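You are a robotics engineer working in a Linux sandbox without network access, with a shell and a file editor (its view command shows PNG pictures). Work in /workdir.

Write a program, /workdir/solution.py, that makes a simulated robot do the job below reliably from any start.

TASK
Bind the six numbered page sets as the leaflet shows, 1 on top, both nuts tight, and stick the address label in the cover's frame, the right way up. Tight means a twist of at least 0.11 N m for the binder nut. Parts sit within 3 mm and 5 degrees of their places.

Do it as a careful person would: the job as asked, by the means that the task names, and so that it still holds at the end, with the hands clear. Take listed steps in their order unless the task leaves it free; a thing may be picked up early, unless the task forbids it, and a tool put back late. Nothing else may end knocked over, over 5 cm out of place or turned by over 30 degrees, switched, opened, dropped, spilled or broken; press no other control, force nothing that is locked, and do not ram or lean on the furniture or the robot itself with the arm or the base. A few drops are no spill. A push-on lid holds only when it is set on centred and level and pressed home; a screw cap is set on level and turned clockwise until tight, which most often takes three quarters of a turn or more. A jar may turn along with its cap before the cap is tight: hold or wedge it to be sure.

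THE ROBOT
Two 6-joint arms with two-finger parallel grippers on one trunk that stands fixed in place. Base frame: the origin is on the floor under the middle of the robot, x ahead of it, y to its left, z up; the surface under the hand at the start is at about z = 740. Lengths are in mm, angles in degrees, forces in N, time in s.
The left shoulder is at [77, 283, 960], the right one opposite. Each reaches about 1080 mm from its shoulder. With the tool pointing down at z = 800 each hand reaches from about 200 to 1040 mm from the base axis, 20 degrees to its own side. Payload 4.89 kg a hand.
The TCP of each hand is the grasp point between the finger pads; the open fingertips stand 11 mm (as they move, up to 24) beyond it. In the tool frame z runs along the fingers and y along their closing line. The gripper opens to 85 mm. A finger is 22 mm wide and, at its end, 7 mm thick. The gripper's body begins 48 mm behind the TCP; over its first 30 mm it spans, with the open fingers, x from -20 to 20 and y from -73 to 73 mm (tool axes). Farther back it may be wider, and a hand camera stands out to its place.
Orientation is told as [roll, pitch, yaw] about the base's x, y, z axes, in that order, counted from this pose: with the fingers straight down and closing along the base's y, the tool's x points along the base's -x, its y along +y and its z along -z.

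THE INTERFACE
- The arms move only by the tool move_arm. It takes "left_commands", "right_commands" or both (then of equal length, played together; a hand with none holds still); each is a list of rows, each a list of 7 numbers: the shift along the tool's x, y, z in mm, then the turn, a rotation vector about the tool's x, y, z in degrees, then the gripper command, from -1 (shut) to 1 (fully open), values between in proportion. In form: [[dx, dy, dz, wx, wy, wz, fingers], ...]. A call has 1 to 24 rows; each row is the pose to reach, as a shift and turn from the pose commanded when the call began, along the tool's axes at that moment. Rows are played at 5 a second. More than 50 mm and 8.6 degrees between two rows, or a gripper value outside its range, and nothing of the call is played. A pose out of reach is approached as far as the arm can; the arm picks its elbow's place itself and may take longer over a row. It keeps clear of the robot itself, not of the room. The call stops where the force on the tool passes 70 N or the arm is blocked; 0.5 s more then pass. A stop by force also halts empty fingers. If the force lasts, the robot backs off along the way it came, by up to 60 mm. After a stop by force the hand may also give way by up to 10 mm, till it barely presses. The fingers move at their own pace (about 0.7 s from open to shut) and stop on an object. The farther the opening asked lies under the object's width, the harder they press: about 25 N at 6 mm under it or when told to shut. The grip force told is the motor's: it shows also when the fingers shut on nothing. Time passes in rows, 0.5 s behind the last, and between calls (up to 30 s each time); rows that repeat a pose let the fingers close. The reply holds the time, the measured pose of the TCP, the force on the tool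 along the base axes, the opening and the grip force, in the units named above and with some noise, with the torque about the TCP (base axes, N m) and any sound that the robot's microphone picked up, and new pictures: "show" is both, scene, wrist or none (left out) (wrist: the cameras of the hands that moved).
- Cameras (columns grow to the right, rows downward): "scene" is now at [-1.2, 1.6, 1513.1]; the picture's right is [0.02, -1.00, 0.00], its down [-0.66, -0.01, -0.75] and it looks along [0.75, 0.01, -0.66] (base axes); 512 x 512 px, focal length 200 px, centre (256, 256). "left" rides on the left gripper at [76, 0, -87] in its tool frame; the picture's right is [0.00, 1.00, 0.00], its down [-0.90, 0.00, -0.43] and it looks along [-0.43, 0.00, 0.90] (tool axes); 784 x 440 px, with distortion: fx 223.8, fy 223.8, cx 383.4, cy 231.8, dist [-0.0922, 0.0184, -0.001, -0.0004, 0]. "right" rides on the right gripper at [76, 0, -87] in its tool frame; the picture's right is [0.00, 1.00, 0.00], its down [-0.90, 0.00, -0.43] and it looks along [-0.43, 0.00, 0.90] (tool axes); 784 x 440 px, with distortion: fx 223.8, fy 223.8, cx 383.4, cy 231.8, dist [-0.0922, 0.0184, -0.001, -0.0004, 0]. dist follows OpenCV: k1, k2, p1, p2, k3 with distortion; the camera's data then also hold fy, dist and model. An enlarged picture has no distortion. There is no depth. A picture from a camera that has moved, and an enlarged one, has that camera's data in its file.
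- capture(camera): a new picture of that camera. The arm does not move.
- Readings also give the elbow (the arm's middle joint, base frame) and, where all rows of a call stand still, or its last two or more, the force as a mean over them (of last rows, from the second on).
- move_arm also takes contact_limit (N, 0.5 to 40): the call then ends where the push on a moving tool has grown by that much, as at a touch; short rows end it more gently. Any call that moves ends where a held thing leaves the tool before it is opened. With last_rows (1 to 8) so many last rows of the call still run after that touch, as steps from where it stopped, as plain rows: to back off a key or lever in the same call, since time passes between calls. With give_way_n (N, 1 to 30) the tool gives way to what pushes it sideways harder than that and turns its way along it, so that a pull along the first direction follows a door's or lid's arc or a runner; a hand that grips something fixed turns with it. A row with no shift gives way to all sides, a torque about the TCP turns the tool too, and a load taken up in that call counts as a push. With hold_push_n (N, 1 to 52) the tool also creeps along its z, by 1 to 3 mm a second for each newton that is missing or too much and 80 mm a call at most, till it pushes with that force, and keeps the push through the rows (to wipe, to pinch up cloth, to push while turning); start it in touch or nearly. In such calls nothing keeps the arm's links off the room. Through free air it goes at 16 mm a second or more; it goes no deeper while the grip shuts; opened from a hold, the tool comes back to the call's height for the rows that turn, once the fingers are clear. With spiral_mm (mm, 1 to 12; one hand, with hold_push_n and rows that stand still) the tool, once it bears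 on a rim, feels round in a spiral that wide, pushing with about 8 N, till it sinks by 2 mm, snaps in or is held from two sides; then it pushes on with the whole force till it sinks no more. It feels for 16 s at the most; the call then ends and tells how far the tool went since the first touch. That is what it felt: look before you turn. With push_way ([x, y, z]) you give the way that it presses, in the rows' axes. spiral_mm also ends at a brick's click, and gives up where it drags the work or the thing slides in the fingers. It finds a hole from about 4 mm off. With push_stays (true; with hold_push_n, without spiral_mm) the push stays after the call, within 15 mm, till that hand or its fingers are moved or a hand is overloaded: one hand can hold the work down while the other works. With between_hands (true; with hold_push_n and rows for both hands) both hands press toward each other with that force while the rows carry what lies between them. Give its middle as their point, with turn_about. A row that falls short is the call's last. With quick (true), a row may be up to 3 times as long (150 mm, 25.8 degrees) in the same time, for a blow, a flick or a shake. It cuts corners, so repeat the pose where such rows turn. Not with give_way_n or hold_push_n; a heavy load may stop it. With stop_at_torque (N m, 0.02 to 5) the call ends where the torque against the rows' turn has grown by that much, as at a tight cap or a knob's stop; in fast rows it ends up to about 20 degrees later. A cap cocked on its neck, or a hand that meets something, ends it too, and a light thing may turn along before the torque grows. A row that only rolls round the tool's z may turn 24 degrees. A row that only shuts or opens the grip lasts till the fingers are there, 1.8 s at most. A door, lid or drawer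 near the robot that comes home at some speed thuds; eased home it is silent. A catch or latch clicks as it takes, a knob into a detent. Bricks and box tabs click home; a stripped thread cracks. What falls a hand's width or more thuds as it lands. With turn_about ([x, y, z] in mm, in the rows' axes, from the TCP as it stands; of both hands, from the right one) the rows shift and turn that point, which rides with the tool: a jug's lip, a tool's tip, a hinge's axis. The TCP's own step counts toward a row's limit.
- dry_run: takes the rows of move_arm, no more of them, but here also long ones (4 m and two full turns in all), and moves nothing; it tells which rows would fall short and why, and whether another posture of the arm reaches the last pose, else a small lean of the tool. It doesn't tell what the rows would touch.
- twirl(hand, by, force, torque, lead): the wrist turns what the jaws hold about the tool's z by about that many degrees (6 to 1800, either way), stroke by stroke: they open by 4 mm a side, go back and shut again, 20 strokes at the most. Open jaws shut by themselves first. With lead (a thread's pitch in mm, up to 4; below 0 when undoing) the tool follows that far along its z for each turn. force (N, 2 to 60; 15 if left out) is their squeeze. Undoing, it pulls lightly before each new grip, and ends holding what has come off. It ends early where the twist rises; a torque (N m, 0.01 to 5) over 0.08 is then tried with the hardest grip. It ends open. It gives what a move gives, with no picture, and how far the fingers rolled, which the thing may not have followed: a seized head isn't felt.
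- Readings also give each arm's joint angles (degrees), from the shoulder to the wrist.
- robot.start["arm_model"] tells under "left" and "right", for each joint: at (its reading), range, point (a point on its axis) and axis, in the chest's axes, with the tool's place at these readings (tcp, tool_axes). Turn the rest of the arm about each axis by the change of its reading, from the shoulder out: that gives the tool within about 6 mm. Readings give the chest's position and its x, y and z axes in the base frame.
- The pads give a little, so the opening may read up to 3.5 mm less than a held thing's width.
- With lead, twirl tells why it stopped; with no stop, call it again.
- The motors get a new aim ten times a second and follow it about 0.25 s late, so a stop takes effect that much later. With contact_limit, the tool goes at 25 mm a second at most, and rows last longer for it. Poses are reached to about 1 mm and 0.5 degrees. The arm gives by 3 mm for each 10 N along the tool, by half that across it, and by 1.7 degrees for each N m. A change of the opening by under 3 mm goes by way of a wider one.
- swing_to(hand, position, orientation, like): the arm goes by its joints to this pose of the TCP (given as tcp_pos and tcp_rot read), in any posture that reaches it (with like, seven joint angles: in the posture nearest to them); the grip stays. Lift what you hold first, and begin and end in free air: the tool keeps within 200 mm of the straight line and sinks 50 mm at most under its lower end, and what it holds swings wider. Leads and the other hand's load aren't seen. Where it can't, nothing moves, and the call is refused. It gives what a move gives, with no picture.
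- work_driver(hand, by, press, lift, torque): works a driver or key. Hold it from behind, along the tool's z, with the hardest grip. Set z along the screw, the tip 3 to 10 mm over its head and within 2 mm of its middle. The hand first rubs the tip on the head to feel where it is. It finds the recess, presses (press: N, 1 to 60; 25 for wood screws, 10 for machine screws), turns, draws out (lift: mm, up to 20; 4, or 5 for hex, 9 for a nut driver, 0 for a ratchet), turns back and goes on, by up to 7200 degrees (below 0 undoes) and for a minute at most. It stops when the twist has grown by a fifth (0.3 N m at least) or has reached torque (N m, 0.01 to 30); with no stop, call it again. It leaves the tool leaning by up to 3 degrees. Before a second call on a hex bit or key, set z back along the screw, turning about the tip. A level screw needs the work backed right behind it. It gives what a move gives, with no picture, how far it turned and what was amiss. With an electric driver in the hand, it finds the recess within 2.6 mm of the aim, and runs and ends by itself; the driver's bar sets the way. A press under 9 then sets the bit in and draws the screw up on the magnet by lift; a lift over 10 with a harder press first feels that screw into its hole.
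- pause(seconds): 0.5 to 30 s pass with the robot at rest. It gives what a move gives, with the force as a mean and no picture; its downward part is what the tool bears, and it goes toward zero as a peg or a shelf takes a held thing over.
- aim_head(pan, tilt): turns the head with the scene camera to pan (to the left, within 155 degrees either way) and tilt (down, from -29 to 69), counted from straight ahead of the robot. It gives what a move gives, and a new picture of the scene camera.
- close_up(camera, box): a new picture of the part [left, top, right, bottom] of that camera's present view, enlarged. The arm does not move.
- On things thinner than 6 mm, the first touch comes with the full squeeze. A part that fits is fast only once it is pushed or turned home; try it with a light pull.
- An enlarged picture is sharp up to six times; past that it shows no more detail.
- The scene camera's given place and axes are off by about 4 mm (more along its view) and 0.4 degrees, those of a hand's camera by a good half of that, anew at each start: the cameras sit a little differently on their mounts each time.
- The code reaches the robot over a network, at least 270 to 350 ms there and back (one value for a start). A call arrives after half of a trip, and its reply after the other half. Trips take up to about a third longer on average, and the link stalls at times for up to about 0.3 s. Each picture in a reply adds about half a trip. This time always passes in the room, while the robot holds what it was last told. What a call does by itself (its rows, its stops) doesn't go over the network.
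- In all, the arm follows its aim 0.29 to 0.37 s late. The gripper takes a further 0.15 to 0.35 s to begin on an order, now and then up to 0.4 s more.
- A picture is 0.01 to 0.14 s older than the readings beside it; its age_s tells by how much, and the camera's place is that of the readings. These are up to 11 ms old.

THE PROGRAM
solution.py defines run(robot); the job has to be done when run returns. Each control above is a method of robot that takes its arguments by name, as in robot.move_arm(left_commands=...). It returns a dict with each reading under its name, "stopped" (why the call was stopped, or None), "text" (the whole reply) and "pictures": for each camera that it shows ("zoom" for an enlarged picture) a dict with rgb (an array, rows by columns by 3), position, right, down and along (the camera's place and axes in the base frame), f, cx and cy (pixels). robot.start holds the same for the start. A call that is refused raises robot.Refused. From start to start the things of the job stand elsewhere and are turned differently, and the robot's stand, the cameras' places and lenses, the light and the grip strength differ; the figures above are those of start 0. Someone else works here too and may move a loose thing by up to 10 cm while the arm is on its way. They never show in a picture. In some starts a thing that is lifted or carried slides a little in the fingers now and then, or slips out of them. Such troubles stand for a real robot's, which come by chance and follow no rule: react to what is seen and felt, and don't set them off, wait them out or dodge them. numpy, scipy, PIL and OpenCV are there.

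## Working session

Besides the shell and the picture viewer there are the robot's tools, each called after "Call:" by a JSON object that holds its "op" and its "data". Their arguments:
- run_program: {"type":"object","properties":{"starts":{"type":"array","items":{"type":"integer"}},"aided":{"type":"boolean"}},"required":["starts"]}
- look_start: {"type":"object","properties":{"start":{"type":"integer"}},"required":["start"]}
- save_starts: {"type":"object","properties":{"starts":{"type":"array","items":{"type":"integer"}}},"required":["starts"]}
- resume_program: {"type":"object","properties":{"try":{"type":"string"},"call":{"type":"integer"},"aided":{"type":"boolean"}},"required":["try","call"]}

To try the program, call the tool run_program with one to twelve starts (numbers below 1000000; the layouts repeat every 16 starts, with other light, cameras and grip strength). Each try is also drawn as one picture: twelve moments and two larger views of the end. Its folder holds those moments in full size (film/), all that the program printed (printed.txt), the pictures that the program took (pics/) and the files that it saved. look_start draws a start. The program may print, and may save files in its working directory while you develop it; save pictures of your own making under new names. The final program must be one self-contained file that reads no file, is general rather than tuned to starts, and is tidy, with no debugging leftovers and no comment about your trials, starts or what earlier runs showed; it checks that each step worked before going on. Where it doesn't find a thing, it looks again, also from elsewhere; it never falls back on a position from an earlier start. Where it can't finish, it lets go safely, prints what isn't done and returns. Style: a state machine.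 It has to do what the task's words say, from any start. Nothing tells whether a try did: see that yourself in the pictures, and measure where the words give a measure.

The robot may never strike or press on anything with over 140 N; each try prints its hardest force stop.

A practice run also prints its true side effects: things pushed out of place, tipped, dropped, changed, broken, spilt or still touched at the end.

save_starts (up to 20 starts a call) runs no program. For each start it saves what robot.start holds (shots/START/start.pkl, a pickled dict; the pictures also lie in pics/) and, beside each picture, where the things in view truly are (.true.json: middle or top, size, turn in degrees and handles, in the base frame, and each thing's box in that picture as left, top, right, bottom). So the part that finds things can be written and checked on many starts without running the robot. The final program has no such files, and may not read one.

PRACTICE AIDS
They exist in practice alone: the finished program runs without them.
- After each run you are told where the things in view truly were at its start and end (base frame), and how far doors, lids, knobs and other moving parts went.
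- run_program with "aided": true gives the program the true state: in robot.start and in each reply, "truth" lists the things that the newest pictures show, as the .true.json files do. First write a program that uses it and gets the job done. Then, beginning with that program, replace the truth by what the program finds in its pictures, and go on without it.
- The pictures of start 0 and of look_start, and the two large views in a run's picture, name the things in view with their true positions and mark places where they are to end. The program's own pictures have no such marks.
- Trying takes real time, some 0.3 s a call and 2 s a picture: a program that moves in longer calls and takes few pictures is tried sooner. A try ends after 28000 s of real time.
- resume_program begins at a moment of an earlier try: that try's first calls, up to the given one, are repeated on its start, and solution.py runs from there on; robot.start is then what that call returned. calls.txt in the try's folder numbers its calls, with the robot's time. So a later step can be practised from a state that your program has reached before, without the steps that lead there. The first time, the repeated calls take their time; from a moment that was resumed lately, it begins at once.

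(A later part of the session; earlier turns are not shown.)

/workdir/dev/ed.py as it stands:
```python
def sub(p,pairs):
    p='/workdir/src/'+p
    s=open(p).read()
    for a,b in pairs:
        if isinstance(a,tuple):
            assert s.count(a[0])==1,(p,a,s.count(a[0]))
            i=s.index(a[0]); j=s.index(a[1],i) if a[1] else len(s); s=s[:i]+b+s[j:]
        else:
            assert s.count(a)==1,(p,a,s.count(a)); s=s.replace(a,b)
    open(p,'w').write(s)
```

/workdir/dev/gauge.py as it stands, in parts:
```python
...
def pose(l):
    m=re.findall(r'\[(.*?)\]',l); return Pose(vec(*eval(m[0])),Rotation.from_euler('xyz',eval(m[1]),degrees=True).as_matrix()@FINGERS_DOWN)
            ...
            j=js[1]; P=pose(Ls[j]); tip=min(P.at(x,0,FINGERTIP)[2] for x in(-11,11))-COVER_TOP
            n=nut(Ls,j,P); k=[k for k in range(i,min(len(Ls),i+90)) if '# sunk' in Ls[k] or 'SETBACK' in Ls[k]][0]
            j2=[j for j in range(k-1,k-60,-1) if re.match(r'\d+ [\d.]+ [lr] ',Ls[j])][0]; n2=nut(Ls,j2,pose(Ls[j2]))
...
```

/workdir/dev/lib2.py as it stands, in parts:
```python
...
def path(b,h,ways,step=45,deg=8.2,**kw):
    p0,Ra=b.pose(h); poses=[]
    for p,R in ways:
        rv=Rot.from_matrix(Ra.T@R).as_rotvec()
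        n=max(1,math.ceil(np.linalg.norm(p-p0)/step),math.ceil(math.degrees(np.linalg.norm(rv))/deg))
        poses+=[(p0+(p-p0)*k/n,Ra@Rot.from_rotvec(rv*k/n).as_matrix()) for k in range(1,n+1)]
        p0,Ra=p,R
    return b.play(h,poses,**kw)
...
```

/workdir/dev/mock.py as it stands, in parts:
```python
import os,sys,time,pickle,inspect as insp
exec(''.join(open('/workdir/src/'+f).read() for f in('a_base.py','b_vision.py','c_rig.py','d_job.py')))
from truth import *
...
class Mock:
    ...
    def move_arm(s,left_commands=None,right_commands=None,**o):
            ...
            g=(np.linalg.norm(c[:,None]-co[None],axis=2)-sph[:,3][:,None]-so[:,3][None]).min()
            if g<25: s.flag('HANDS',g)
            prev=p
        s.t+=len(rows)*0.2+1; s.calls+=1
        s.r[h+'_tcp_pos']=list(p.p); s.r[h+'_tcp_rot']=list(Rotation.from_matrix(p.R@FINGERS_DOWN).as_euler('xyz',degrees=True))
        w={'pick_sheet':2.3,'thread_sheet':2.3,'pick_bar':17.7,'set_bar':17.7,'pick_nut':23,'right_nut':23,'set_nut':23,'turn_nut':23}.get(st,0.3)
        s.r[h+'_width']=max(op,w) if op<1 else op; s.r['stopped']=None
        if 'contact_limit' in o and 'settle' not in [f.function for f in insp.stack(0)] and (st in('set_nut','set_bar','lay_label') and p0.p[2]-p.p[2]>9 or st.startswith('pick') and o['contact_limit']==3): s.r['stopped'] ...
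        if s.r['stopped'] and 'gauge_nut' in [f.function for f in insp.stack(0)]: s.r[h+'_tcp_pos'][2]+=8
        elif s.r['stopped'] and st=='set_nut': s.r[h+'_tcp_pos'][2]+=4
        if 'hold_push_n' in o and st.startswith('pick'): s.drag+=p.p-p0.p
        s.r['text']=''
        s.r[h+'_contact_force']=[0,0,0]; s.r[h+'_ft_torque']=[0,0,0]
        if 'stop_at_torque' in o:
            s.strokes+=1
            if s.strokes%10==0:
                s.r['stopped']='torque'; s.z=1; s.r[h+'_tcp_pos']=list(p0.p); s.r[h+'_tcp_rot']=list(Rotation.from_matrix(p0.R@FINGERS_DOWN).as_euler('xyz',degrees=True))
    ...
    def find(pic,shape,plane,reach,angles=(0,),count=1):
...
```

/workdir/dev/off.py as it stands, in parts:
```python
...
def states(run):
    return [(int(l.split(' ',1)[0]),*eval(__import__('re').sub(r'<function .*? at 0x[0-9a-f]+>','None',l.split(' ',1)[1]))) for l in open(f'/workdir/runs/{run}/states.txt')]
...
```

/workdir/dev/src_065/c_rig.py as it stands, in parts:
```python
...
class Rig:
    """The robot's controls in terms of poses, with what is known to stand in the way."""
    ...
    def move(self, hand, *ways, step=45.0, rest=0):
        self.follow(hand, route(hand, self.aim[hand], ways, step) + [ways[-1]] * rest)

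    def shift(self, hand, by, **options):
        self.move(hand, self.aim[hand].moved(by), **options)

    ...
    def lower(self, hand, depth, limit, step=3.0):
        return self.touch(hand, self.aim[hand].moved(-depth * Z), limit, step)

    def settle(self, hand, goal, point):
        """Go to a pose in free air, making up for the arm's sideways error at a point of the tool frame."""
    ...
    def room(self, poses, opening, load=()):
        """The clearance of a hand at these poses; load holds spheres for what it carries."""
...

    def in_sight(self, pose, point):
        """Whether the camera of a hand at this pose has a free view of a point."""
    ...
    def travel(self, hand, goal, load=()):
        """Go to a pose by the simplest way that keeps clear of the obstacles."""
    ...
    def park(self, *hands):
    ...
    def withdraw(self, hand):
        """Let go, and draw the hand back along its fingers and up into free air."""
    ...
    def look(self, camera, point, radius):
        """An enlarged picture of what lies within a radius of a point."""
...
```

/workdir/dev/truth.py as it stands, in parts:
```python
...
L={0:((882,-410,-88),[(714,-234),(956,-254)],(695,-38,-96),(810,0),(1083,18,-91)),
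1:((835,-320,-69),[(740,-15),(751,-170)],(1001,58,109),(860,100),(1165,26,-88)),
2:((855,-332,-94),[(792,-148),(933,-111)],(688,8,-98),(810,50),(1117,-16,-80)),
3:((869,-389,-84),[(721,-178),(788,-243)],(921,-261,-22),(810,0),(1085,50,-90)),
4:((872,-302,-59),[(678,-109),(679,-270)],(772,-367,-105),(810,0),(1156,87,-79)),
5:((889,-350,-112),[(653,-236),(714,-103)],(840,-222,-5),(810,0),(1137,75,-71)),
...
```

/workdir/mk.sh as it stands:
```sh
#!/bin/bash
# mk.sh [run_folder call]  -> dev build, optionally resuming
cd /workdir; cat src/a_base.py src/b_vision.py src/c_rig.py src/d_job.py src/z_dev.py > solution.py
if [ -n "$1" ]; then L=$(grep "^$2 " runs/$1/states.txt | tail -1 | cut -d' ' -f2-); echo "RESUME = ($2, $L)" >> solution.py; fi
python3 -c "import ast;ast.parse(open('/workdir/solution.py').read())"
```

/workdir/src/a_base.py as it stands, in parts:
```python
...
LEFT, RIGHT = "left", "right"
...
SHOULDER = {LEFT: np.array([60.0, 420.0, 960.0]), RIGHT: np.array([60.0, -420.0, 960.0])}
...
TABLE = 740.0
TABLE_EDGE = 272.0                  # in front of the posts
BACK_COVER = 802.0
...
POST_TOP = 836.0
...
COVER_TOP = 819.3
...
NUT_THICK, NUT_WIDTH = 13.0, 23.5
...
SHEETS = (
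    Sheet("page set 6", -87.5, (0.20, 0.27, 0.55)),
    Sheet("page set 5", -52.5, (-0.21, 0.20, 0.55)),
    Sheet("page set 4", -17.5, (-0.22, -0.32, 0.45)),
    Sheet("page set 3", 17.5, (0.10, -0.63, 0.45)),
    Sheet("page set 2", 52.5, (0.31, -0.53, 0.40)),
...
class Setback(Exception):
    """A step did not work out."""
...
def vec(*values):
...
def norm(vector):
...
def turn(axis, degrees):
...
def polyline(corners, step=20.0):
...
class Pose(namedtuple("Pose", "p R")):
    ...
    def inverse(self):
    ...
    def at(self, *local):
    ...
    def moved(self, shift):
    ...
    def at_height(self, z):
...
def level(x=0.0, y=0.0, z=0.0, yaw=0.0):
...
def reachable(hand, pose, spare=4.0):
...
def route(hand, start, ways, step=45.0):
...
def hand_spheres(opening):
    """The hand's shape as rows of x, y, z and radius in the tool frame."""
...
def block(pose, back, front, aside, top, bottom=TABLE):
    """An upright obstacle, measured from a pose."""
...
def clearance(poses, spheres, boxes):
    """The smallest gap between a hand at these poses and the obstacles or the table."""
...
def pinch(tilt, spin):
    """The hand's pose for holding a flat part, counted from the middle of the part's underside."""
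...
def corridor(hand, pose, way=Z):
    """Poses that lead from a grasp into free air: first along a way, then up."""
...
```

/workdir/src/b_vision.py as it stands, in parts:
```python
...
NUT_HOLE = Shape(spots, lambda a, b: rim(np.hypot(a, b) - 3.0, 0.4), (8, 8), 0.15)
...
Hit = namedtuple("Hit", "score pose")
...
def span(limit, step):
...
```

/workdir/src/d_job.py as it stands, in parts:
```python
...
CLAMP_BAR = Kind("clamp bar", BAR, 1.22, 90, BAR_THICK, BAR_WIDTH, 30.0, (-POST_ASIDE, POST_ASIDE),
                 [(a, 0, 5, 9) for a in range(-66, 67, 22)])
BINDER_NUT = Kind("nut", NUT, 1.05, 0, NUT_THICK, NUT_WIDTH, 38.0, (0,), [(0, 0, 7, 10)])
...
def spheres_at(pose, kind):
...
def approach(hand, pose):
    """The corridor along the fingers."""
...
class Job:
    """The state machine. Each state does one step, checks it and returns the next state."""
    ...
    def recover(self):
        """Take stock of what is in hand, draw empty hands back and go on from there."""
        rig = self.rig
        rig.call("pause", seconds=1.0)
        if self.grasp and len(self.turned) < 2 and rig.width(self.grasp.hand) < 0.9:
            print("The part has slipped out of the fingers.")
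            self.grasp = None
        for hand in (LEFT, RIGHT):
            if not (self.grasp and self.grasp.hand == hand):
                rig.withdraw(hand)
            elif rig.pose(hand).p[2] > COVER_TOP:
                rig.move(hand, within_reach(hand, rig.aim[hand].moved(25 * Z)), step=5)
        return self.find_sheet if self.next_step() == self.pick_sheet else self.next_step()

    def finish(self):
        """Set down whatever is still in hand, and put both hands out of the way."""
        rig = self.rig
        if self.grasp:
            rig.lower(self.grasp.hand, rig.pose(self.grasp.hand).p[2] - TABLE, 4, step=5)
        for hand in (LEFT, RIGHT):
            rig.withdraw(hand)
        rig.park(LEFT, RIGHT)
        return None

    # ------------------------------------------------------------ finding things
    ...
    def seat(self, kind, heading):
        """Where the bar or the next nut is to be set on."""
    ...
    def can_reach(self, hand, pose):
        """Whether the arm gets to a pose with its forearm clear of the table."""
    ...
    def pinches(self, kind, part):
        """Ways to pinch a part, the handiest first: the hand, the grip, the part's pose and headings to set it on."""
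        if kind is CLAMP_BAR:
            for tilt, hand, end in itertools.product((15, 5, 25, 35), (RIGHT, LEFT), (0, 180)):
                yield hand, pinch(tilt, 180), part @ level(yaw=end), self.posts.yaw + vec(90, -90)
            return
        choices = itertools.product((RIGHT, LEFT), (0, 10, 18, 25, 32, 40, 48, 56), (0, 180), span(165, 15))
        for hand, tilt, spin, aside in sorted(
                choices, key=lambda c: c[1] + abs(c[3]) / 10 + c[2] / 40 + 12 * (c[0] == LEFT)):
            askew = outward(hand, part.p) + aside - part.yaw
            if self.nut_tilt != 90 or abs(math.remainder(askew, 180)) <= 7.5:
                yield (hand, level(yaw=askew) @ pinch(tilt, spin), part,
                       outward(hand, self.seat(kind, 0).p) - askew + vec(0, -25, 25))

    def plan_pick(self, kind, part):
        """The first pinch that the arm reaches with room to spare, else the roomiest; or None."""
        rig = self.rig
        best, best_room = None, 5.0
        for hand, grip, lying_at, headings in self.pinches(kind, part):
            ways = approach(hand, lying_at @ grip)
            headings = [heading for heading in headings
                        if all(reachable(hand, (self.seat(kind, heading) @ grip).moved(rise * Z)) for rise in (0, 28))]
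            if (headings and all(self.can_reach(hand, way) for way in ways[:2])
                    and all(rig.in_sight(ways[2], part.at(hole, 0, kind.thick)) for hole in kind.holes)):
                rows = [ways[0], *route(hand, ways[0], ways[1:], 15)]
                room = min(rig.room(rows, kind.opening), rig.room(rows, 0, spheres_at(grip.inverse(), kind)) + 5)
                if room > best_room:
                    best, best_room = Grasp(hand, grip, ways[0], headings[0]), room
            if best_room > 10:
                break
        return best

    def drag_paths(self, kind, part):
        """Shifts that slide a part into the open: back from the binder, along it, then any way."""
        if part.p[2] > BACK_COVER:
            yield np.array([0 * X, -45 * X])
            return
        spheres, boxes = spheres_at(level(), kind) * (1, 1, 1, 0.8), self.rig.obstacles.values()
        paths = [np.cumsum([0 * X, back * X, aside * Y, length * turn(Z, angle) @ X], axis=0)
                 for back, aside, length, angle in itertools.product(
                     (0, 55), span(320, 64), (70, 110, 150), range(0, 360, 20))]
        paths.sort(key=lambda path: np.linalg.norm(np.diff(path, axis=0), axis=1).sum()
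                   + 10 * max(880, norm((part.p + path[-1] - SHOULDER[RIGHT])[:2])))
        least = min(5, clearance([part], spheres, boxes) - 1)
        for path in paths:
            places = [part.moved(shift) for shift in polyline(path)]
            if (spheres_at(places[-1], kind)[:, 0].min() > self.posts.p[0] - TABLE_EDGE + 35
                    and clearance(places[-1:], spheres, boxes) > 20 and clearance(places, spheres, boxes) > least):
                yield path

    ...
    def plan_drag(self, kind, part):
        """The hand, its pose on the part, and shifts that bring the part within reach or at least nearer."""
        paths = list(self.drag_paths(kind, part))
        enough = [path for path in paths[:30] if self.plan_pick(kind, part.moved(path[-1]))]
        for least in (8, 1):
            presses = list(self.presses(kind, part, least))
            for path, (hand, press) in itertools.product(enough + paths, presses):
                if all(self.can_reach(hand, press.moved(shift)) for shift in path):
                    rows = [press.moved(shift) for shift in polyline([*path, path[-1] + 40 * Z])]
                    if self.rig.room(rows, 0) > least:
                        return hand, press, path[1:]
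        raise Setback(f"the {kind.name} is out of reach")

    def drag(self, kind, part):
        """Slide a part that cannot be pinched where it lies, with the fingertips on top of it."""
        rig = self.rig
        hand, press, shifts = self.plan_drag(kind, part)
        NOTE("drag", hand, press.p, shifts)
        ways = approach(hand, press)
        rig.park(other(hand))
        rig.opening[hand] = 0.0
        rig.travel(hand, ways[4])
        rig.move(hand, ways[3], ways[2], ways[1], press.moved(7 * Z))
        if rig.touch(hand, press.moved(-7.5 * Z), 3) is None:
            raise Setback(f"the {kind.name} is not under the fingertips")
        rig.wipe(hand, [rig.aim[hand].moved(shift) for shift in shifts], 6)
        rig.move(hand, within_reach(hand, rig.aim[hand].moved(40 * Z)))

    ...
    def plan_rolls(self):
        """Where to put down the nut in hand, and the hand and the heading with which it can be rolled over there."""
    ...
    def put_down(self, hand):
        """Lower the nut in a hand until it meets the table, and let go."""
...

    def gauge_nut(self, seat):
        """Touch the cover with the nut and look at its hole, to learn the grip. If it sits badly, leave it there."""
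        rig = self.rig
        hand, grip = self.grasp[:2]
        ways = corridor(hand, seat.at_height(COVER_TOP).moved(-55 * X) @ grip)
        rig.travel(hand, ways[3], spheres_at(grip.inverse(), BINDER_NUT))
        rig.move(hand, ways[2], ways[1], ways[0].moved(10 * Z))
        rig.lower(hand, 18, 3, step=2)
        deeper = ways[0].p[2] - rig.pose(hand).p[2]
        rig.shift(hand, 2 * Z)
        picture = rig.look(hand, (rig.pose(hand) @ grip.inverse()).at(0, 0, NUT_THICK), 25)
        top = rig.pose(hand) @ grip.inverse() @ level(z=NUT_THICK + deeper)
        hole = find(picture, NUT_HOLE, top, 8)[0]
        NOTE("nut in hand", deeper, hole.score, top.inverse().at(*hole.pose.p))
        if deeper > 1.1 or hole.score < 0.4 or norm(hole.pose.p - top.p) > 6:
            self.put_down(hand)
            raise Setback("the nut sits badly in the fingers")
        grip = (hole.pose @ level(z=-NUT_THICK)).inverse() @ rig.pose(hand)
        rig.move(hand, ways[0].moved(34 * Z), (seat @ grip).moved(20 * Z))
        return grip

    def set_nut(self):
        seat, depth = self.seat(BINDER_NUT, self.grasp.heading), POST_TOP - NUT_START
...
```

```bash
cd /workdir/dev; sed -i "s/ in Ls\[k\]\]\[0\]/ in Ls[k]]; k=k[0] if k else i/" gauge.py; python3 gauge.py '0[56][6789]*' > /tmp/g.txt; wc -l /tmp/g.txt; awk 'NR<=30 || NR%6==0' /tmp/g.txt; echo; grep -E '\[[^]]*[2-9]\.[] ][^]]*\]? [0-9]+\.0 ' /tmp/g.txt | head
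```

```text
125 /tmp/g.txt
0.5 067_start267 tilt 18  0.1 0.906 [-1.4  0.78 0. ] Fz 1.1 821.0 [-1. -1. -0.] 834.0  sunk 4.102
0.6 067_start2003 tilt 10  0.8 0.892 [-0.66 -0.17 0. ] Fz 0.7 822.0 [ 0.  0. -0.] 836.0  sunk 2.898
0.6 067_start2009 tilt 0  -0.099 0.792 [-1.22 -0.13 0. ] Fz 0.6 819.0 [-0. -0.  0.] 833.0  sunk 3.198
0.6 067_start263 tilt 0  0.5 0.786 [ 0.92 -2.66 0. ] Fz 0.8 824.0 [ 0.  1. -0.] 836.0  sunk 4.1 [
0.7 067_start2003 tilt 0  0.3 0.789 [ 0.22 0.06 -0. ] Fz -0.8 819.0 [1. 0. 1.] 833.0  sunk 3.101
0.7 067_start2008 tilt 10  0.8 0.922 [0.42 0.5 0. ] Fz 0.0 819.0 [ 1. -0.  1.] 833.0  sunk 2.796
0.8 067_start2010 tilt 0  0.8 0.761 [-0.08 0.07 -0. ] Fz -0.3 819.0 [-1.  0. -0.] 836.0  sunk -0.3 
0.9 058_start252 tilt 25  0.107 0.902 [-1.59 -0.04 0. ] Fz 0.7 819.0 [ 0. -0.  0.] 836.0  sunk -0.59
0.9 067_start2004 tilt 0  0.8 0.767 [-0.39 0.02 -0. ] Fz 2.2 819.0 [-0.  0. -0.] 833.0  sunk 2.802
0.9 067_start2005 tilt 10  -0.008 0.905 [-0.21 -0.02 0. ] Fz 0.6 819.0 [ 0. -1. -0.] 836.0  sunk -0.29
1.1 067_start2006 tilt 18  -0.104 0.923 [-1.45 1.24 0. ] Fz 0.2 819.0 [ 0. -0.  1.] 833.0  sunk 3.102
1.2 058_start252 tilt 10  0.297 0.885 [-1.16 -0.67 0. ] Fz 0.5 819.0 [0. 0. 0.] 836.0  sunk -0.5 
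1.2 058_start258 tilt 10  0.0 0.914 [-0.61 -0.56 0. ] Fz 1.2 819.0 [-1. -0.  1.] 833.0  sunk 2.801
1.2 067_start2004 tilt 10  0.2 0.921 [-1.18 0.  0. ] Fz 0.1 819.0 [ 0. -0.  1.] 833.0  sunk 3.099
1.2 067_start267 tilt 10  0.397 0.898 [ 0.01 0.36 -0. ] Fz 1.2 819.0 [1. 0. 0.] 833.0  sunk 3.101
1.2 067_start270 tilt 10  -0.005 0.934 [0.15 0.16 0. ] Fz 0.9 819.0 [ 0.  1. -0.] 836.0  sunk 0.006
1.3 058_start251 tilt 56  2.024 0.814 [1.57 0.4 0. ] Fz 0.9 819.0 [0. 0. 0.] 819.0 ETBACK set_
1.3 058_start259 tilt 0  0.201 0.79 [-0.25 -0.06 0. ] Fz 0.5 819.0 [ 1. -1.  1.] 833.0  sunk 2.8 [
1.3 067_start2010 tilt 0  0.5 0.8 [0.29 0.18 0. ] Fz 0.1 819.0 [1. 0. 1.] 835.0  sunk 0.101
1.3 067_start270 tilt 0  0.1 0.794 [-0.01 0.17 0. ] Fz 0.5 819.0 [-1.  1.  1.] 833.0  sunk 3.1 [
1.4 058_start259 tilt 10  0.206 0.891 [-0.38 -0.07 0. ] Fz 1.3 819.0 [-0. -0.  1.] 833.0  sunk 3.197
1.4 058_start261 tilt 0  0.1 0.78 [-0.16 -0.11 0. ] Fz 0.7 819.0 [-0. -0.  0.] 833.0  sunk 3.3 [
1.5 058_start256 tilt 0  0.1 0.774 [-0.55 -0.12 0. ] Fz 0.7 819.0 [ 0. -0. -0.] 834.0  sunk 1.7 [
1.5 058_start257 tilt 10  2.1 0.935 [-0.3  0.49 0. ] Fz 0.3 819.0 [ 0.  0. -0.] 819.0 ETBACK set_
1.5 058_start259 tilt 56  2.477 0.859 [ 0.  0.09 -0. ] Fz 0.4 819.0 [-1.  0. -1.] 819.0 ETBACK set_
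1.5 067_start2005 tilt 32  0.123 0.917 [-0.83 -0.49 0. ] Fz 0.4 819.0 [ 0. -0. -1.] 836.0  sunk 0.0 [
1.5 067_start2008 tilt 18  0.395 0.646 [1.02 1.83 0. ] Fz 1.2 819.0 [-1. -1.  1.] 833.0  sunk 2.917
1.5 067_start263 tilt 18  0.3 0.918 [-0.5  0.29 0. ] Fz 0.6 819.0 [ 1.  0. -0.] 835.0  sunk 0.805
1.6 058_start253 tilt 0  0.6 0.755 [-1.16 -0.11 0. ] Fz 0.0 819.0 [ 0. -0.  1.] 833.0  sunk 3.102
1.7 058_start253 tilt 56  2.353 0.788 [0.94 0.11 0. ] Fz 1.8 819.0 [-0. -0. -0.] 819.0 ETBACK set_
1.9 058_start258 tilt 18  -0.095 0.928 [0.47 0.33 0. ] Fz 0.9 819.0 [-1.  0. -0.] 836.0  sunk -0.1 
2.3 058_start256 tilt 56  1.647 0.762 [-0.53 -0.18 0. ] Fz 1.7 819.0 None None ETBACK set_
17.4 057_start257 tilt 0  0.714 [-0.09 0.05 -0.4 ] Fz -0.4 835.0 [-0. -0.  0.] 833.0  nut in han
18.6 057_start261 tilt 0  0.741 [-0.49 -0.2  0.4 ] Fz 0.2 836.0 [1. 1. 0.] 833.0 ETBACK set_
20.7 057_start252 tilt 10  0.874 [-1.18 -0.54 1.79] Fz -0.6 None None None ETBACK set_
22.9 057_start261 tilt 10  0.909 [ 0.23 0.12 -0.1 ] Fz -0.1 842.0 [ 0. -0.  0.] 833.0  nut in han
25.2 057_start257 tilt 40  0.838 [3.6 0.04 0. ] Fz 1.0 843.0 [-1. -1. -0.] 836.0  sunk -0.3 
26.2 057_start252 tilt 10  0.863 [-1.16 -0.54 1.8 ] Fz -0.2 846.0 [0. 1. 1.] 833.0  sunk 3.598
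26.7 057_start261 tilt 0  0.744 [-0.9 -0.37 0.1 ] Fz 0.8 844.0 [-0. -0. -0.] 834.0  sunk 2.206
27.5 057_start257 tilt 0  0.718 [-0.29 -0.1 -0.4 ] Fz -0.3 845.0 [ 1.  0. -0.] 835.0  sunk 1.199
69.1 057_start261 tilt 0  0.733 [-0.52 -0.15 0.2 ] Fz -0.5 887.0 [ 0.  1. -0.] 836.0  sunk 0.099
69.8 057_start261 tilt 10  0.88 [-1.37 -0.34 0.6 ] Fz 0.3 887.0 [ 1. -0. -1.] 833.0  sunk 4.901
70.7 057_start257 tilt 1  0.732 [-0.51 -0.22 -0.1 ] Fz -0.5 888.0 [ 0.  1. -0.] 835.0  sunk 1.199
71.3 057_start261 tilt 10  0.882 [-1.15 -0.32 0.5 ] Fz 0.0 889.0 [ 0. -0. -0.] 834.0  sunk 2.008
71.7 057_start255 tilt 0  0.545 [-2.24 -0.44 0.4 ] Fz -4.5 884.0 None None ETBACK set_

19.3 057_start257 tilt 10  0.907 [-0.62 0.3  0. ] Fz 0.9 836.0 [-2.  0. -2.] 835.0  sunk 1.199
22.3 057_start261 tilt 0  0.771 [-0.41 -0.16 0. ] Fz 0.6 840.0 [ 2. -0.  1.] 834.0  sunk 2.008
22.9 057_start252 tilt 10  0.871 [-0.09 0.12 -0.2 ] Fz 0.3 840.0 [3. 1. 1.] 835.0  sunk 1.01 
```

```bash
cd /workdir/dev; cat > mkjob.py <<'E'
from off import *
def job_at(run,name,k=0):
    _,n,d,r=[s for s in states(run) if s[1]==name][k]
    j=Job.__new__(Job); j.__dict__.update(d); j.rig=Rig.__new__(Rig); j.rig.__dict__.update(r); return j
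E
cat > /tmp/t.py <<'E'
import sys; sys.path.insert(0,'/workdir/dev')
from mkjob import *
j=job_at('067_start2003','right_nut'); rig=j.rig; kind=BINDER_NUT
print({k:(b.pose.p.round(),b.half) for k,b in rig.obstacles.items()})
part=level(837.27,40.79,COVER_TOP,-1)
n=0
for hand,grip,lying_at,headings in j.pinches(kind,part):
    ways=approach(hand,lying_at@grip)
    h=[h for h in headings if all(reachable(hand,(j.seat(kind,h)@grip).moved(r*Z)) for r in (0,28))]
    if h and all(j.can_reach(hand,w) for w in ways[:2]):
        rows=[ways[0],*route(hand,ways[0],ways[1:],15)]
        print(hand,round(math.degrees(math.acos(-grip.R[2,2]))),round(ways[0].yaw),rig.in_sight(ways[2],part.at(0,0,13)),{k:round(clearance(rows,hand_spheres(38),[b]),1) for k,b in rig.obstacles.items() if k in('stack','bar','posts','cradle')},round(rig.room(rows,0,spheres_at(grip.inverse(),kind))+5,1))
        n+=1
        if n>12: break
E
python3 /tmp/t.py; grep -c "" /dev/null; cat exp_cover.py; grep -h -A1 "nut in hand" ../runs/058_start25[13]/log.txt | grep -v "^--" | cut -c1-100 | head
```

```text
{'cradle': (array([840.,   1., 774.]), array([ 59.5, 122. ,  34. ])), 'stack': (array([801.,   2., 802.]), array([ 84.  , 107.  ,   6.65])), 'bar': (array([871.,   1., 784.]), array([ 9.  , 75.  , 44.15])), 'posts': (array([871.,   1., 792.]), array([12. , 54. , 51.5])), 'leaflet': (array([1054.,   42.,  868.]), array([ 15., 215., 145.])), 'rack': (array([791., 290., 778.]), array([130. ,  75. ,  37.5])), 'feeder': (array([ 920., -384.,  778.]), array([63., 62., 38.])), 'label': (array([ 871., -389.,  816.]), array([36., 52.,  2.]))}
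right 10 -149 True {'cradle': 14.2, 'stack': 13.9, 'bar': 1.9, 'posts': -1.1} 13.0
right 10 -164 True {'cradle': 14.2, 'stack': 13.9, 'bar': 6.4, 'posts': 3.4} 13.0
right 10 -134 True {'cradle': 14.2, 'stack': 13.9, 'bar': -1.3, 'posts': -4.4} 13.0
left 0 154 True {'cradle': 13.6, 'stack': 13.3, 'bar': 5.2, 'posts': 3.0} 13.0
right 10 -179 True {'cradle': 14.2, 'stack': 13.9, 'bar': 12.0, 'posts': 9.0} 13.0
right 10 -119 True {'cradle': 14.2, 'stack': 13.9, 'bar': -3.0, 'posts': -6.1} 13.0
left 0 139 True {'cradle': 13.6, 'stack': 13.3, 'bar': 1.1, 'posts': -1.9} 13.0
left 0 169 True {'cradle': 13.6, 'stack': 13.3, 'bar': 10.4, 'posts': 9.3} 13.0
right 10 166 True {'cradle': 14.2, 'stack': 13.9, 'bar': 7.6, 'posts': 6.3} 13.0
right 10 -104 True {'cradle': 14.2, 'stack': 13.9, 'bar': -3.0, 'posts': -6.1} 13.0
left 0 124 True {'cradle': 13.6, 'stack': 13.3, 'bar': -1.6, 'posts': -4.6} 13.0
left 0 -176 True {'cradle': 13.6, 'stack': 13.3, 'bar': 12.3, 'posts': 9.3} 13.0
right 10 151 True {'cradle': 14.2, 'stack': 13.9, 'bar': 2.8, 'posts': 0.1} 13.0
0

import os
RNG = np.random.default_rng(int.from_bytes(os.urandom(4), 'big'))
ATTEMPTS = 9
COUNT = Counter()
_measure = Job.measure
def measure(self, kind, hand, guess, reach):
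    r = _measure(self, kind, hand, guess, reach)
    if kind is CLAMP_BAR and reach == 25 and not COUNT['bar']:
        COUNT['bar'] = 1
    return r
Job.measure = measure
_hold = Job.take_hold
def take_hold(self, hand, kind):
    if kind is CLAMP_BAR and COUNT['bar'] == 1:
        COUNT['bar'] = 2
        self.rig.shift(hand, -unit(self.rig.aim[hand].R[:, 0] * (1, 1, 0)) * RNG.uniform(9, 16))
    return _hold(self, hand, kind)
Job.take_hold = take_hold
_set = Job.set_nut
def set_nut(self):
    rig = self.rig; hand, grip, _, heading = self.grasp
    COUNT['set'] += 1
    if COUNT['set'] in (1, 2, 6):
        at = self.posts.at_height(COVER_TOP + RNG.uniform(20, 45)).at(-RNG.uniform(12, 40), RNG.uniform(-65, 20) if COUNT['set'] < 6 else RNG.uniform(0, 30), 0)
        pose = within_reach(hand, level(*at, heading) @ Pose(0 * X, turn(Y, -RNG.choice([0, 0, 25]))) @ grip)
        pose = pose.at_height(max(pose.p[2], 872))
        rig.travel(hand, corridor(hand, pose)[2], spheres_at(grip.inverse(), BINDER_NUT)); rig.move(hand, pose)
        rig.fingers(hand, 38); self.grasp = None; rig.call('pause', seconds=1.5); NOTE('DROPPED', at)
        raise Setback('dropped')
    if COUNT['set'] == 3:
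        self.grasp = self.grasp._replace(grip=grip.moved(2 * Z))
    return _set(self)
Job.set_nut = set_nut
_lower_on = Job.lower_on
def lower_on(self, kind, goal, grip, least, most=math.inf):
    if kind is BINDER_NUT and COUNT['set'] in (4, 5):
        rig = self.rig; hand = self.grasp.hand
        if COUNT['set'] == 5:
            def lower(*a, **k):
                del rig.lower
                rig.lower(*a, **k)
                nut = rig.aim[hand] @ grip.inverse()
                rig.move(hand, nut @ level(yaw=-8) @ grip, nut @ level(yaw=-16) @ grip)
            rig.lower = lower
        return _lower_on(self, kind, goal, grip, least, 0)
    return _lower_on(self, kind, goal, grip, least, most)
Job.lower_on = lower_on
   # nut in hand 2.024 0.814 [1.57 0.4  0.  ]
438 848.2 l 14 [857.7, -79.0, 842.8] [-0.2, 56.0, 124.0] F [-0.1, 0.3, 0.1] T [-0.06, 0.0, 0.0] w 22
   # nut in hand -0.197 0.877 [-1.58 -0.56  0.  ]
469 904.6 r 3 [920.3, -90.0, 880.4] [-0.1, -10.1, 20.8] F [-0.2, 0.7, -1.1] T [-0.02, 0.05, 0.0] w 2
   # nut in hand 2.353 0.788 [0.94 0.11 0.  ]
299 550.9 l 14 [807.6, -29.1, 843.2] [0.1, 56.3, 125.3] F [-0.3, -0.9, 1.9] T [-0.01, 0.01, 0.0] w 2
   # nut in hand 0.6 0.755 [-1.16 -0.11  0.  ]
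330 609.2 r 3 [871.3, -41.9, 878.4] [0.0, -0.1, 25.0] F [0.6, -0.9, -0.3] T [0.01, 0.02, 0.0] w 22.2
   # nut in hand 0.3 0.9 [-0.83 -0.24  0.  ]
512 984.0 r 3 [872.3, 39.4, 879.9] [-0.3, -10.0, 29.7] F [0.1, -0.4, -0.2] T [0.03, -0.04, 0.01] w 2
```

```bash
cd /workdir/dev; cat > /tmp/t2.py <<'E'
import sys,time; sys.path.insert(0,'/workdir/dev')
from mkjob import *
j=job_at('067_start49','pick_bar',2); rig=j.rig; kind=CLAMP_BAR
print({k:(b.pose.p.round(),round(b.pose.yaw),b.half) for k,b in rig.obstacles.items()}, L[1])
for part in (level(1010,130,TABLE,110),level(998,197,TABLE,110)):
    t=time.time(); paths=list(j.drag_paths(kind,part)); print(len(paths),time.time()-t)
    presses={l:list(j.presses(kind,part,l)) for l in (8,1)}; print({l:Counter(h for h,_ in p) for l,p in presses.items()})
    for k,path in enumerate(paths[:400]):
        if k>8 and k%12: continue
        ok={l:sum(all(j.can_reach(hand,press.moved(s)) for s in path) and rig.room([press.moved(s) for s in polyline([*path,path[-1]+40*Z])],0)>l for hand,press in presses[l]) for l in presses}
        print(k,path[1:,:2].round().tolist(),bool(j.plan_pick(kind,part.moved(path[-1]))),ok)
E
timeout 500 python3 /tmp/t2.py; ls ../runs/067_start49/film | tail -3
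```

```text
{'cradle': (array([891., 100., 774.]), 0, array([ 59.5, 122. ,  34. ])), 'stack': (array([851., 100., 808.]), 0, array([ 84.  , 107.  ,  12.65])), 'bar': (array([921., 100., 784.]), 0, array([ 9.  , 75.  , 44.15])), 'posts': (array([921., 100., 792.]), 0, array([12. , 54. , 51.5])), 'leaflet': (array([1133.,   25.,  868.]), 3, array([ 15., 215., 145.])), 'rack': (array([839., 390., 778.]), 0, array([130. ,  75. ,  37.5])), 'feeder': (array([ 884., -301.,  778.]), 21, array([63., 62., 38.])), 'label': (array([ 838., -319.,  816.]), 21, array([36., 52.,  2.]))} ((835, -320, -69), [(740, -15), (751, -170)], (1001, 58, 109), (860, 100), (1165, 26, -88))
119 0.41101789474487305
{8: Counter({'left': 2}), 1: Counter({'left': 14})}
0 [[0.0, 0.0], [0.0, -256.0], [-150.0, -256.0]] True {8: 0, 1: 0}
1 [[0.0, 0.0], [0.0, -256.0], [-110.0, -256.0]] False {8: 0, 1: 0}
2 [[0.0, 0.0], [0.0, -320.0], [-70.0, -320.0]] False {8: 0, 1: 0}
3 [[0.0, 0.0], [0.0, -256.0], [-55.0, -351.0]] False {8: 0, 1: 0}
4 [[0.0, 0.0], [0.0, -256.0], [-66.0, -280.0]] False {8: 0, 1: 0}
5 [[0.0, 0.0], [0.0, -320.0], [-66.0, -296.0]] False {8: 0, 1: 0}
6 [[0.0, 0.0], [0.0, -320.0], [-84.0, -249.0]] False {8: 0, 1: 0}
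7 [[0.0, 0.0], [0.0, -256.0], [-70.0, -256.0]] False {8: 0, 1: 0}
8 [[0.0, 0.0], [0.0, -256.0], [-54.0, -301.0]] False {8: 0, 1: 0}
12 [[0.0, 0.0], [0.0, -320.0], [-54.0, -275.0]] False {8: 0, 1: 0}
24 [[0.0, 0.0], [0.0, -192.0], [-12.0, -261.0]] False {8: 0, 1: 0}
36 [[0.0, 0.0], [0.0, -128.0], [26.0, -276.0]] False {8: 0, 1: 0}
48 [[0.0, 0.0], [0.0, 0.0], [-12.0, 69.0]] False {8: 1, 1: 6}
60 [[0.0, 0.0], [0.0, 128.0], [26.0, 276.0]] False {8: 0, 1: 2}
72 [[0.0, 0.0], [0.0, 192.0], [103.0, 230.0]] False {8: 0, 1: 0}
84 [[0.0, 0.0], [0.0, 256.0], [141.0, 205.0]] False {8: 0, 1: 0}
96 [[0.0, 0.0], [0.0, 192.0], [115.0, 288.0]] False {8: 0, 1: 0}
108 [[0.0, 0.0], [0.0, 256.0], [141.0, 307.0]] False {8: 0, 1: 0}
42 0.4078247547149658
{8: Counter({'left': 22}), 1: Counter({'left': 56})}
0 [[0.0, 0.0], [0.0, -320.0], [-110.0, -320.0]] True {8: 0, 1: 0}
1 [[0.0, 0.0], [0.0, -320.0], [-150.0, -320.0]] True {8: 0, 1: 0}
2 [[0.0, 0.0], [0.0, -320.0], [-66.0, -344.0]] False {8: 0, 1: 0}
3 [[0.0, 0.0], [0.0, -320.0], [-70.0, -320.0]] False {8: 0, 1: 0}
4 [[0.0, 0.0], [0.0, -320.0], [-54.0, -365.0]] False {8: 0, 1: 0}
5 [[0.0, 0.0], [0.0, -320.0], [-26.0, -468.0]] False {8: 0, 1: 0}
6 [[0.0, 0.0], [0.0, -320.0], [-35.0, -381.0]] False {8: 0, 1: 0}
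7 [[0.0, 0.0], [0.0, -256.0], [-26.0, -404.0]] False {8: 0, 1: 0}
8 [[0.0, 0.0], [0.0, -320.0], [-19.0, -428.0]] False {8: 0, 1: 0}
12 [[0.0, 0.0], [0.0, -320.0], [12.0, -389.0]] False {8: 0, 1: 0}
24 [[0.0, 0.0], [0.0, -320.0], [55.0, -415.0]] False {8: 0, 1: 0}
36 [[0.0, 0.0], [0.0, 0.0], [12.0, -69.0]] False {8: 1, 1: 5}
09_1413s.png
10_1836s.png
11_2193s.png
```

```bash
cd /workdir/dev; cat > mc_plan.py <<'E'
from mkjob import *
import time
def NOTE(*a): pass
rng=np.random.default_rng(1)
runs={int(r.split('start')[1])%16:r.split('/')[-1] for pat in('048','051','058','067') for r in sorted(glob.glob(f'/workdir/runs/{pat}_*')) if __import__('os').path.exists(r+'/states.txt') and "'set_bar'" in open(r+'/states.txt').read()}
what=sys.argv[1]; N=int(sys.argv[2]); tot=Counter()
for n in sorted(runs):
    j=job_at(runs[n],'set_bar'); rig=j.rig; lab,nuts,bar,B,lf=L[n]; j.loose=[]; j.turned={}
    for k in range(N):
        kind=CLAMP_BAR if what=='bar' else BINDER_NUT; j.nut_tilt=0
        j.turned={-1:0} if k%2 else {}
        for _ in range(200):
            d=rng.uniform(40,100)*turn(Z,rng.uniform(0,360))@X
            part=(level(*bar[:2],TABLE,bar[2]) if what=='bar' else level(*nuts[k%2],TABLE,rng.uniform(0,360))).moved(d)
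            if clearance([part],spheres_at(level(),kind)*(1,1,1,.9),rig.obstacles.values())>8 and spheres_at(part,kind)[:,0].min()>j.posts.p[0]-TABLE_EDGE+20: break
        if what=='cover':
            part=(j.posts@level(-rng.uniform(23,130),rng.uniform(-90,90),0,rng.uniform(0,360))).at_height(COVER_TOP); rig.obstacles["stack"] = block(j.posts, 14, -154, 107, COVER_TOP - 11, 795)
        if what in('cover','tumbled'): j.nut_tilt=int(rng.choice([90,180]))
        p0=part; t=time.time(); res='still'; hist=[]
        try:
            for i in range(6):
                g=j.plan_pick(kind,part)
                if g:
                    res='ok%d'%i; tot['tilt%d'%round(math.degrees(math.acos(-g.grip.R[2,2])))]+=1
                    if j.nut_tilt:
                        j.grasp=g; rig.look=lambda *a:None; Job.plan_rolls.__globals__['find']=lambda *a:[Hit(0,None)]; j.plan_rolls()
                    break
                hand,press,sh=j.plan_drag(kind,part); part=part.moved(sh[-1]); hist.append((hand[0],part.p[:2].round().tolist()))
        except Setback as e: res=str(e)
        tot[res]+=1
        if not res.startswith('ok') or time.time()-t>25: print(n,p0.p.round(),round(p0.yaw),j.nut_tilt,res,hist[:3],round(time.time()-t),flush=True)
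print(what,len(runs),sorted(tot.items()))
E
python3 - <<'E'
from off import *
for spin in (0,180): print([(t,round(clearance([level(z=TABLE)@pinch(t,spin)],hand_spheres(38),[]))) for t in (0,10,18,25,32,40,48,56)])
E
(timeout 500 python3 mc_plan.py bar 10 > /tmp/a.txt 2>&1 & timeout 500 python3 mc_plan.py nut 10 > /tmp/b.txt 2>&1; wait); cat /tmp/a.txt /tmp/b.txt
```

```text
[(0, 65), (10, 66), (18, 64), (25, 50), (32, 36), (40, 18), (48, -1), (56, -20)]
[(0, 65), (10, 66), (18, 65), (25, 62), (32, 58), (40, 52), (48, 45), (56, 37)]
1 [996. 133. 740.] 109 0 still [('l', [984.0, 202.0]), ('l', [1020.0, 94.0]), ('l', [1008.0, 153.0])] 9
1 [1003.  138.  740.] 109 0 the clamp bar is out of reach [('l', [1022.0, 93.0]), ('l', [1010.0, 88.0])] 4
1 [1022.  142.  740.] 109 0 still [('l', [1009.0, 137.0]), ('l', [1022.0, 132.0]), ('l', [1009.0, 127.0])] 7
1 [1025.  127.  740.] 109 0 still [('l', [1013.0, 195.0]), ('l', [1001.0, 191.0]), ('l', [1020.0, 299.0])] 8
2 [745.  67. 740.] -98 0 the clamp bar is out of reach [] 3
bar 16 [('ok0', 103), ('ok1', 50), ('ok2', 2), ('still', 3), ('the clamp bar is out of reach', 2), ('tilt15', 113), ('tilt25', 19), ('tilt35', 21), ('tilt5', 2)]
4 [742. -45. 740.] -96 0 the nut is out of reach [] 7
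8 [761. -28. 740.] -134 0 the nut is out of reach [] 8
Traceback (most recent call last):
  File "/workdir/dev/mc_plan.py", line 24, in <module>
    res='ok%d'%i; tot['tilt%d'%round(math.degrees(math.acos(-g.grip.R[2,2])))]+=1
                                                  ~~~~~~~~~^^^^^^^^^^^^^^^^
ValueError: math domain error
```

```bash
cd /workdir/dev; sed -i 's/math.acos(-g.grip.R\[2,2\])/math.acos(min(1,-g.grip.R[2,2]))/' mc_plan.py; python3 - <<'E'
from ed import sub
sub('d_job.py',[
('''                     (0, 55), span(320, 64), (70, 110, 150), range(0, 360, 20))]
        paths.sort(key=lambda path: np.linalg.norm(np.diff(path, axis=0), axis=1).sum()
                   + 10 * max(880, norm((part.p + path[-1] - SHOULDER[RIGHT])[:2])))
''','''                     (0, 55), span(512, 64), (70, 110, 150), range(0, 360, 20))]
        paths.sort(key=lambda path: np.linalg.norm(np.diff(path, axis=0), axis=1).sum()
                   + 10 * max(880, min(norm((part.p + path[-1] - shoulder)[:2]) for shoulder in SHOULDER.values())))
'''),
(("        paths = list(self.drag_paths(kind, part))\n","    def drag(self"),'''        def drags(least):
            presses = list(self.presses(kind, part, least))
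            for path in self.drag_paths(kind, part):
                shifts = polyline([*path, path[-1] + 40 * Z])
                for hand, press in presses:
                    if (all(self.can_reach(hand, press.moved(shift)) for shift in path[::-1])
                            and self.rig.room([press.moved(shift) for shift in shifts], 0) > least):
                        yield hand, press, path[1:]
                        break

        nearer = []
        for drag in itertools.chain(*[itertools.islice(drags(least), 20) for least in (8, 1)]):
            if self.plan_pick(kind, part.moved(drag[2][-1])):
                return drag
            nearer.append(drag)
        if not nearer:
            raise Setback(f"the {kind.name} is out of reach")
        return nearer[0]

'''),
('''            if self.nut_tilt != 90 or abs(math.remainder(askew, 180)) <= 7.5:
''','''            camera_clear = spin or tilt <= 40
            if camera_clear and (self.nut_tilt != 90 or abs(math.remainder(askew, 180)) <= 7.5):
'''),
('''        best, best_room = None, 5.0
''','''        margin = 2.5 if part.p[2] > BACK_COVER else 5.0
        best, best_room = None, margin
'''),
("            if best_room > 10:\n","            if best_room > 2 * margin:\n"),
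(("    def gauge_nut(self, seat):","    def set_nut(self):"),'''    def gauge_nut(self, seat):
        """Rest the nut's collar on the post's tip and look at its hole, to learn the grip."""
        rig = self.rig
        hand, grip = self.grasp[:2]
        resting = seat.at_height(POST_TOP) @ grip @ level(0, 4)
        rig.travel(hand, corridor(hand, resting)[2], spheres_at(grip.inverse(), BINDER_NUT))
        rig.move(hand, resting.moved(20 * Z))
        rig.settle(hand, resting.moved(9 * Z), grip.inverse().p)
        rig.lower(hand, 18, 3, step=2)
        deeper = resting.p[2] - rig.pose(hand).p[2]
        rig.shift(hand, 4 * Z)
        picture = rig.look(hand, (rig.pose(hand) @ grip.inverse()).at(0, 0, NUT_THICK), 25)
        top = rig.pose(hand) @ grip.inverse() @ level(z=NUT_THICK)
        hole = find(picture, NUT_HOLE, top.moved(deeper * Z), 8)[0]
        NOTE("nut in hand", deeper, hole.score, top.inverse().at(*hole.pose.p))
        if hole.score < 0.4 or norm(hole.pose.p - top.p) > 6:
            rig.move(hand, resting.moved(15 * Z), resting.moved(vec(-65, 0, 15)))
            self.put_down(hand)
            raise Setback("the nut sat badly in the fingers, and now lies on the cover")
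        return (hole.pose @ level(z=-NUT_THICK)).inverse() @ rig.pose(hand)

'''),
(("    def finish(self):","        for hand in (LEFT, RIGHT):\n            rig.withdraw(hand)\n        rig.park(LEFT, RIGHT)"),'''    def finish(self):
        """Lay a sheet in hand on the binder, anything else where it came from, and put the hands out of the way."""
        rig = self.rig
        if self.grasp:
            hand, _, pick, _ = self.grasp
            if self.sheets_on == len(SHEETS):
                rig.travel(hand, corridor(hand, pick)[4])
                rig.move(hand, corridor(hand, pick)[2])
            rig.lower(hand, rig.pose(hand).p[2] - TABLE, 4, step=5)
'''),
])
E
(timeout 550 python3 mc_plan.py bar 10 > /tmp/a.txt 2>&1 && timeout 200 python3 mc_plan.py cover 6 >> /tmp/a.txt 2>&1 & timeout 500 python3 mc_plan.py nut 10 > /tmp/b.txt 2>&1 && timeout 300 python3 mc_plan.py tumbled 4 >> /tmp/b.txt 2>&1; wait); cat /tmp/a.txt /tmp/b.txt
```

```text
2 [745.  67. 740.] -98 0 the clamp bar is out of reach [] 4
10 [978.   8. 740.] 104 0 still [('l', [903.0, 266.0]), ('l', [915.0, 335.0]), ('l', [928.0, 404.0])] 10
bar 16 [('ok0', 103), ('ok1', 53), ('ok2', 2), ('still', 1), ('the clamp bar is out of reach', 1), ('tilt15', 115), ('tilt25', 19), ('tilt35', 22), ('tilt5', 2)]
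cover 16 [('ok0', 91), ('ok1', 5), ('tilt0', 52), ('tilt10', 37), ('tilt18', 4), ('tilt25', 1), ('tilt32', 1), ('tilt56', 1)]
4 [742. -45. 740.] -96 0 the nut is out of reach [] 2
8 [761. -28. 740.] -134 0 the nut is out of reach [] 2
nut 16 [('ok0', 158), ('the nut is out of reach', 2), ('tilt0', 50), ('tilt10', 66), ('tilt18', 28), ('tilt25', 3), ('tilt32', 1), ('tilt40', 3), ('tilt48', 1), ('tilt56', 6)]
tumbled 16 [('ok0', 60), ('ok1', 4), ('tilt0', 18), ('tilt10', 21), ('tilt18', 12), ('tilt25', 4), ('tilt32', 1), ('tilt40', 3), ('tilt48', 3), ('tilt56', 2)]
```

```bash
cd /workdir; python3 - <<'E'
s=open('dev/mock.py').read()
s=s.replace("s.r[h+'_tcp_pos'][2]+=8","s.r[h+'_tcp_pos'][2]+=9")
open('dev/mock.py','w').write(s)
E
cd dev; (timeout 280 python3 mock.py 0 1 2 3 4 5 6 7 > /tmp/a.txt & timeout 280 python3 mock.py 8 9 10 11 12 13 14 15 > /tmp/b.txt; wait); cat /tmp/a.txt /tmp/b.txt | sed "s/(.thread_sheet., .wrist1.): 1.//" | cut -c1-220 | grep -v "is bound"; cd ..; ./final.sh; ./mk.sh
```

```text
0 [-35. -61.   0.] t 903 calls 331 looks 86 cpu 7 {, ('pick_sheet', 'rack'): 5, ('set_bar', 'bar'): -8, ('set_nut', 'bar'): 1, ('turn_nut', 'bar'): 2, ('peel_label', 'feeder'): 5, ('lay_label', 'HANDS'): 15}
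1 [-138. -197.    0.] t 1038 calls 377 looks 91 cpu 9 {, ('pick_sheet', 'rack'): 5, ('set_bar', 'bar'): -8, ('set_nut', 'bar'): 2, ('turn_nut', 'bar'): 2, ('peel_label', 'feeder'): 5, ('lay_label', 'HANDS'): 19}
2 [-35.  61.   0.] t 985 calls 364 looks 86 cpu 7 {, ('pick_sheet', 'rack'): 5, ('set_bar', 'bar'): -8, ('set_nut', 'bar'): 2, ('turn_nut', 'bar'): 2, ('peel_label', 'feeder'): 5, ('lay_label', 'HANDS'): 16}
3 [0. 0. 0.] t 885 calls 325 looks 81 cpu 4 {, ('pick_sheet', 'rack'): 5, ('set_bar', 'bar'): -8, ('set_nut', 'bar'): 1, ('turn_nut', 'bar'): 2, ('peel_label', 'feeder'): 5, ('lay_label', 'HANDS'): 15}
4 [0. 0. 0.] t 880 calls 324 looks 81 cpu 4 {, ('pick_sheet', 'rack'): 5, ('set_bar', 'bar'): -8, ('set_nut', 'bar'): 1, ('turn_nut', 'bar'): 2, ('peel_label', 'feeder'): 5, ('lay_label', 'HANDS'): 15}
5 [0. 0. 0.] t 885 calls 325 looks 81 cpu 5 {, ('pick_sheet', 'rack'): 5, ('set_bar', 'bar'): -8, ('set_nut', 'bar'): 1, ('turn_nut', 'bar'): 2, ('peel_label', 'feeder'): 5, ('lay_label', 'HANDS'): 15}
6 [0. 0. 0.] t 945 calls 355 looks 81 cpu 5 {, ('pick_sheet', 'rack'): 5, ('set_bar', 'bar'): -8, ('set_nut', 'bar'): 2, ('turn_nut', 'bar'): 2, ('peel_label', 'feeder'): 5, ('lay_label', 'HANDS'): 16}
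7 [-35.  61.   0.] t 992 calls 366 looks 86 cpu 7 {, ('pick_sheet', 'rack'): 5, ('set_bar', 'bar'): -8, ('set_nut', 'bar'): 1, ('turn_nut', 'bar'): 2, ('peel_label', 'feeder'): 5, ('lay_label', 'HANDS'): 16}
8 [0. 0. 0.] t 961 calls 359 looks 81 cpu 5 {, ('pick_sheet', 'rack'): 5, ('set_bar', 'bar'): -8, ('set_nut', 'bar'): 2, ('turn_nut', 'bar'): 2, ('peel_label', 'feeder'): 5, ('lay_label', 'HANDS'): 16}
9 [0. 0. 0.] t 873 calls 323 looks 81 cpu 4 {, ('pick_sheet', 'rack'): 5, ('set_bar', 'bar'): -8, ('set_nut', 'bar'): 1, ('turn_nut', 'bar'): 2, ('peel_label', 'feeder'): 5, ('lay_label', 'HANDS'): 15}
10 [  12. -325.    0.] t 915 calls 332 looks 86 cpu 5 {, ('pick_sheet', 'rack'): 5, ('pick_bar', 'cradle'): 5, ('set_bar', 'bar'): -8, ('set_nut', 'bar'): 1, ('turn_nut', 'bar'): 2, ('peel_label', 'feeder'): 5, ('lay_lab
11 [0. 0. 0.] t 1021 calls 387 looks 81 cpu 5 {, ('pick_sheet', 'rack'): 5, ('set_bar', 'bar'): -8, ('set_nut', 'bar'): 2, ('turn_nut', 'bar'): 3, ('peel_label', 'feeder'): 5, ('lay_label', 'HANDS'): 15}
12 [-35. -61.   0.] t 974 calls 363 looks 86 cpu 6 {, ('pick_sheet', 'rack'): 5, ('set_bar', 'bar'): -8, ('set_nut', 'bar'): 2, ('turn_nut', 'bar'): 2, ('peel_label', 'feeder'): 5, ('lay_label', 'HANDS'): 16}
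13 [0. 0. 0.] t 871 calls 323 looks 81 cpu 4 {, ('pick_sheet', 'rack'): 5, ('set_bar', 'bar'): -8, ('set_nut', 'bar'): 1, ('turn_nut', 'bar'): 2, ('peel_label', 'feeder'): 5, ('lay_label', 'HANDS'): 15}
14 [0. 0. 0.] t 940 calls 353 looks 81 cpu 5 {, ('pick_sheet', 'rack'): 5, ('set_bar', 'bar'): -8, ('set_nut', 'bar'): 2, ('turn_nut', 'bar'): 2, ('peel_label', 'feeder'): 5, ('lay_label', 'HANDS'): 14}
15 [0. 0. 0.] t 878 calls 323 looks 81 cpu 4 {, ('pick_sheet', 'rack'): 5, ('set_bar', 'bar'): -8, ('set_nut', 'bar'): 1, ('turn_nut', 'bar'): 2, ('peel_label', 'feeder'): 5, ('lay_label', 'HANDS'): 14}
lines 1758 long [] False
unused ['__matmul__']
```

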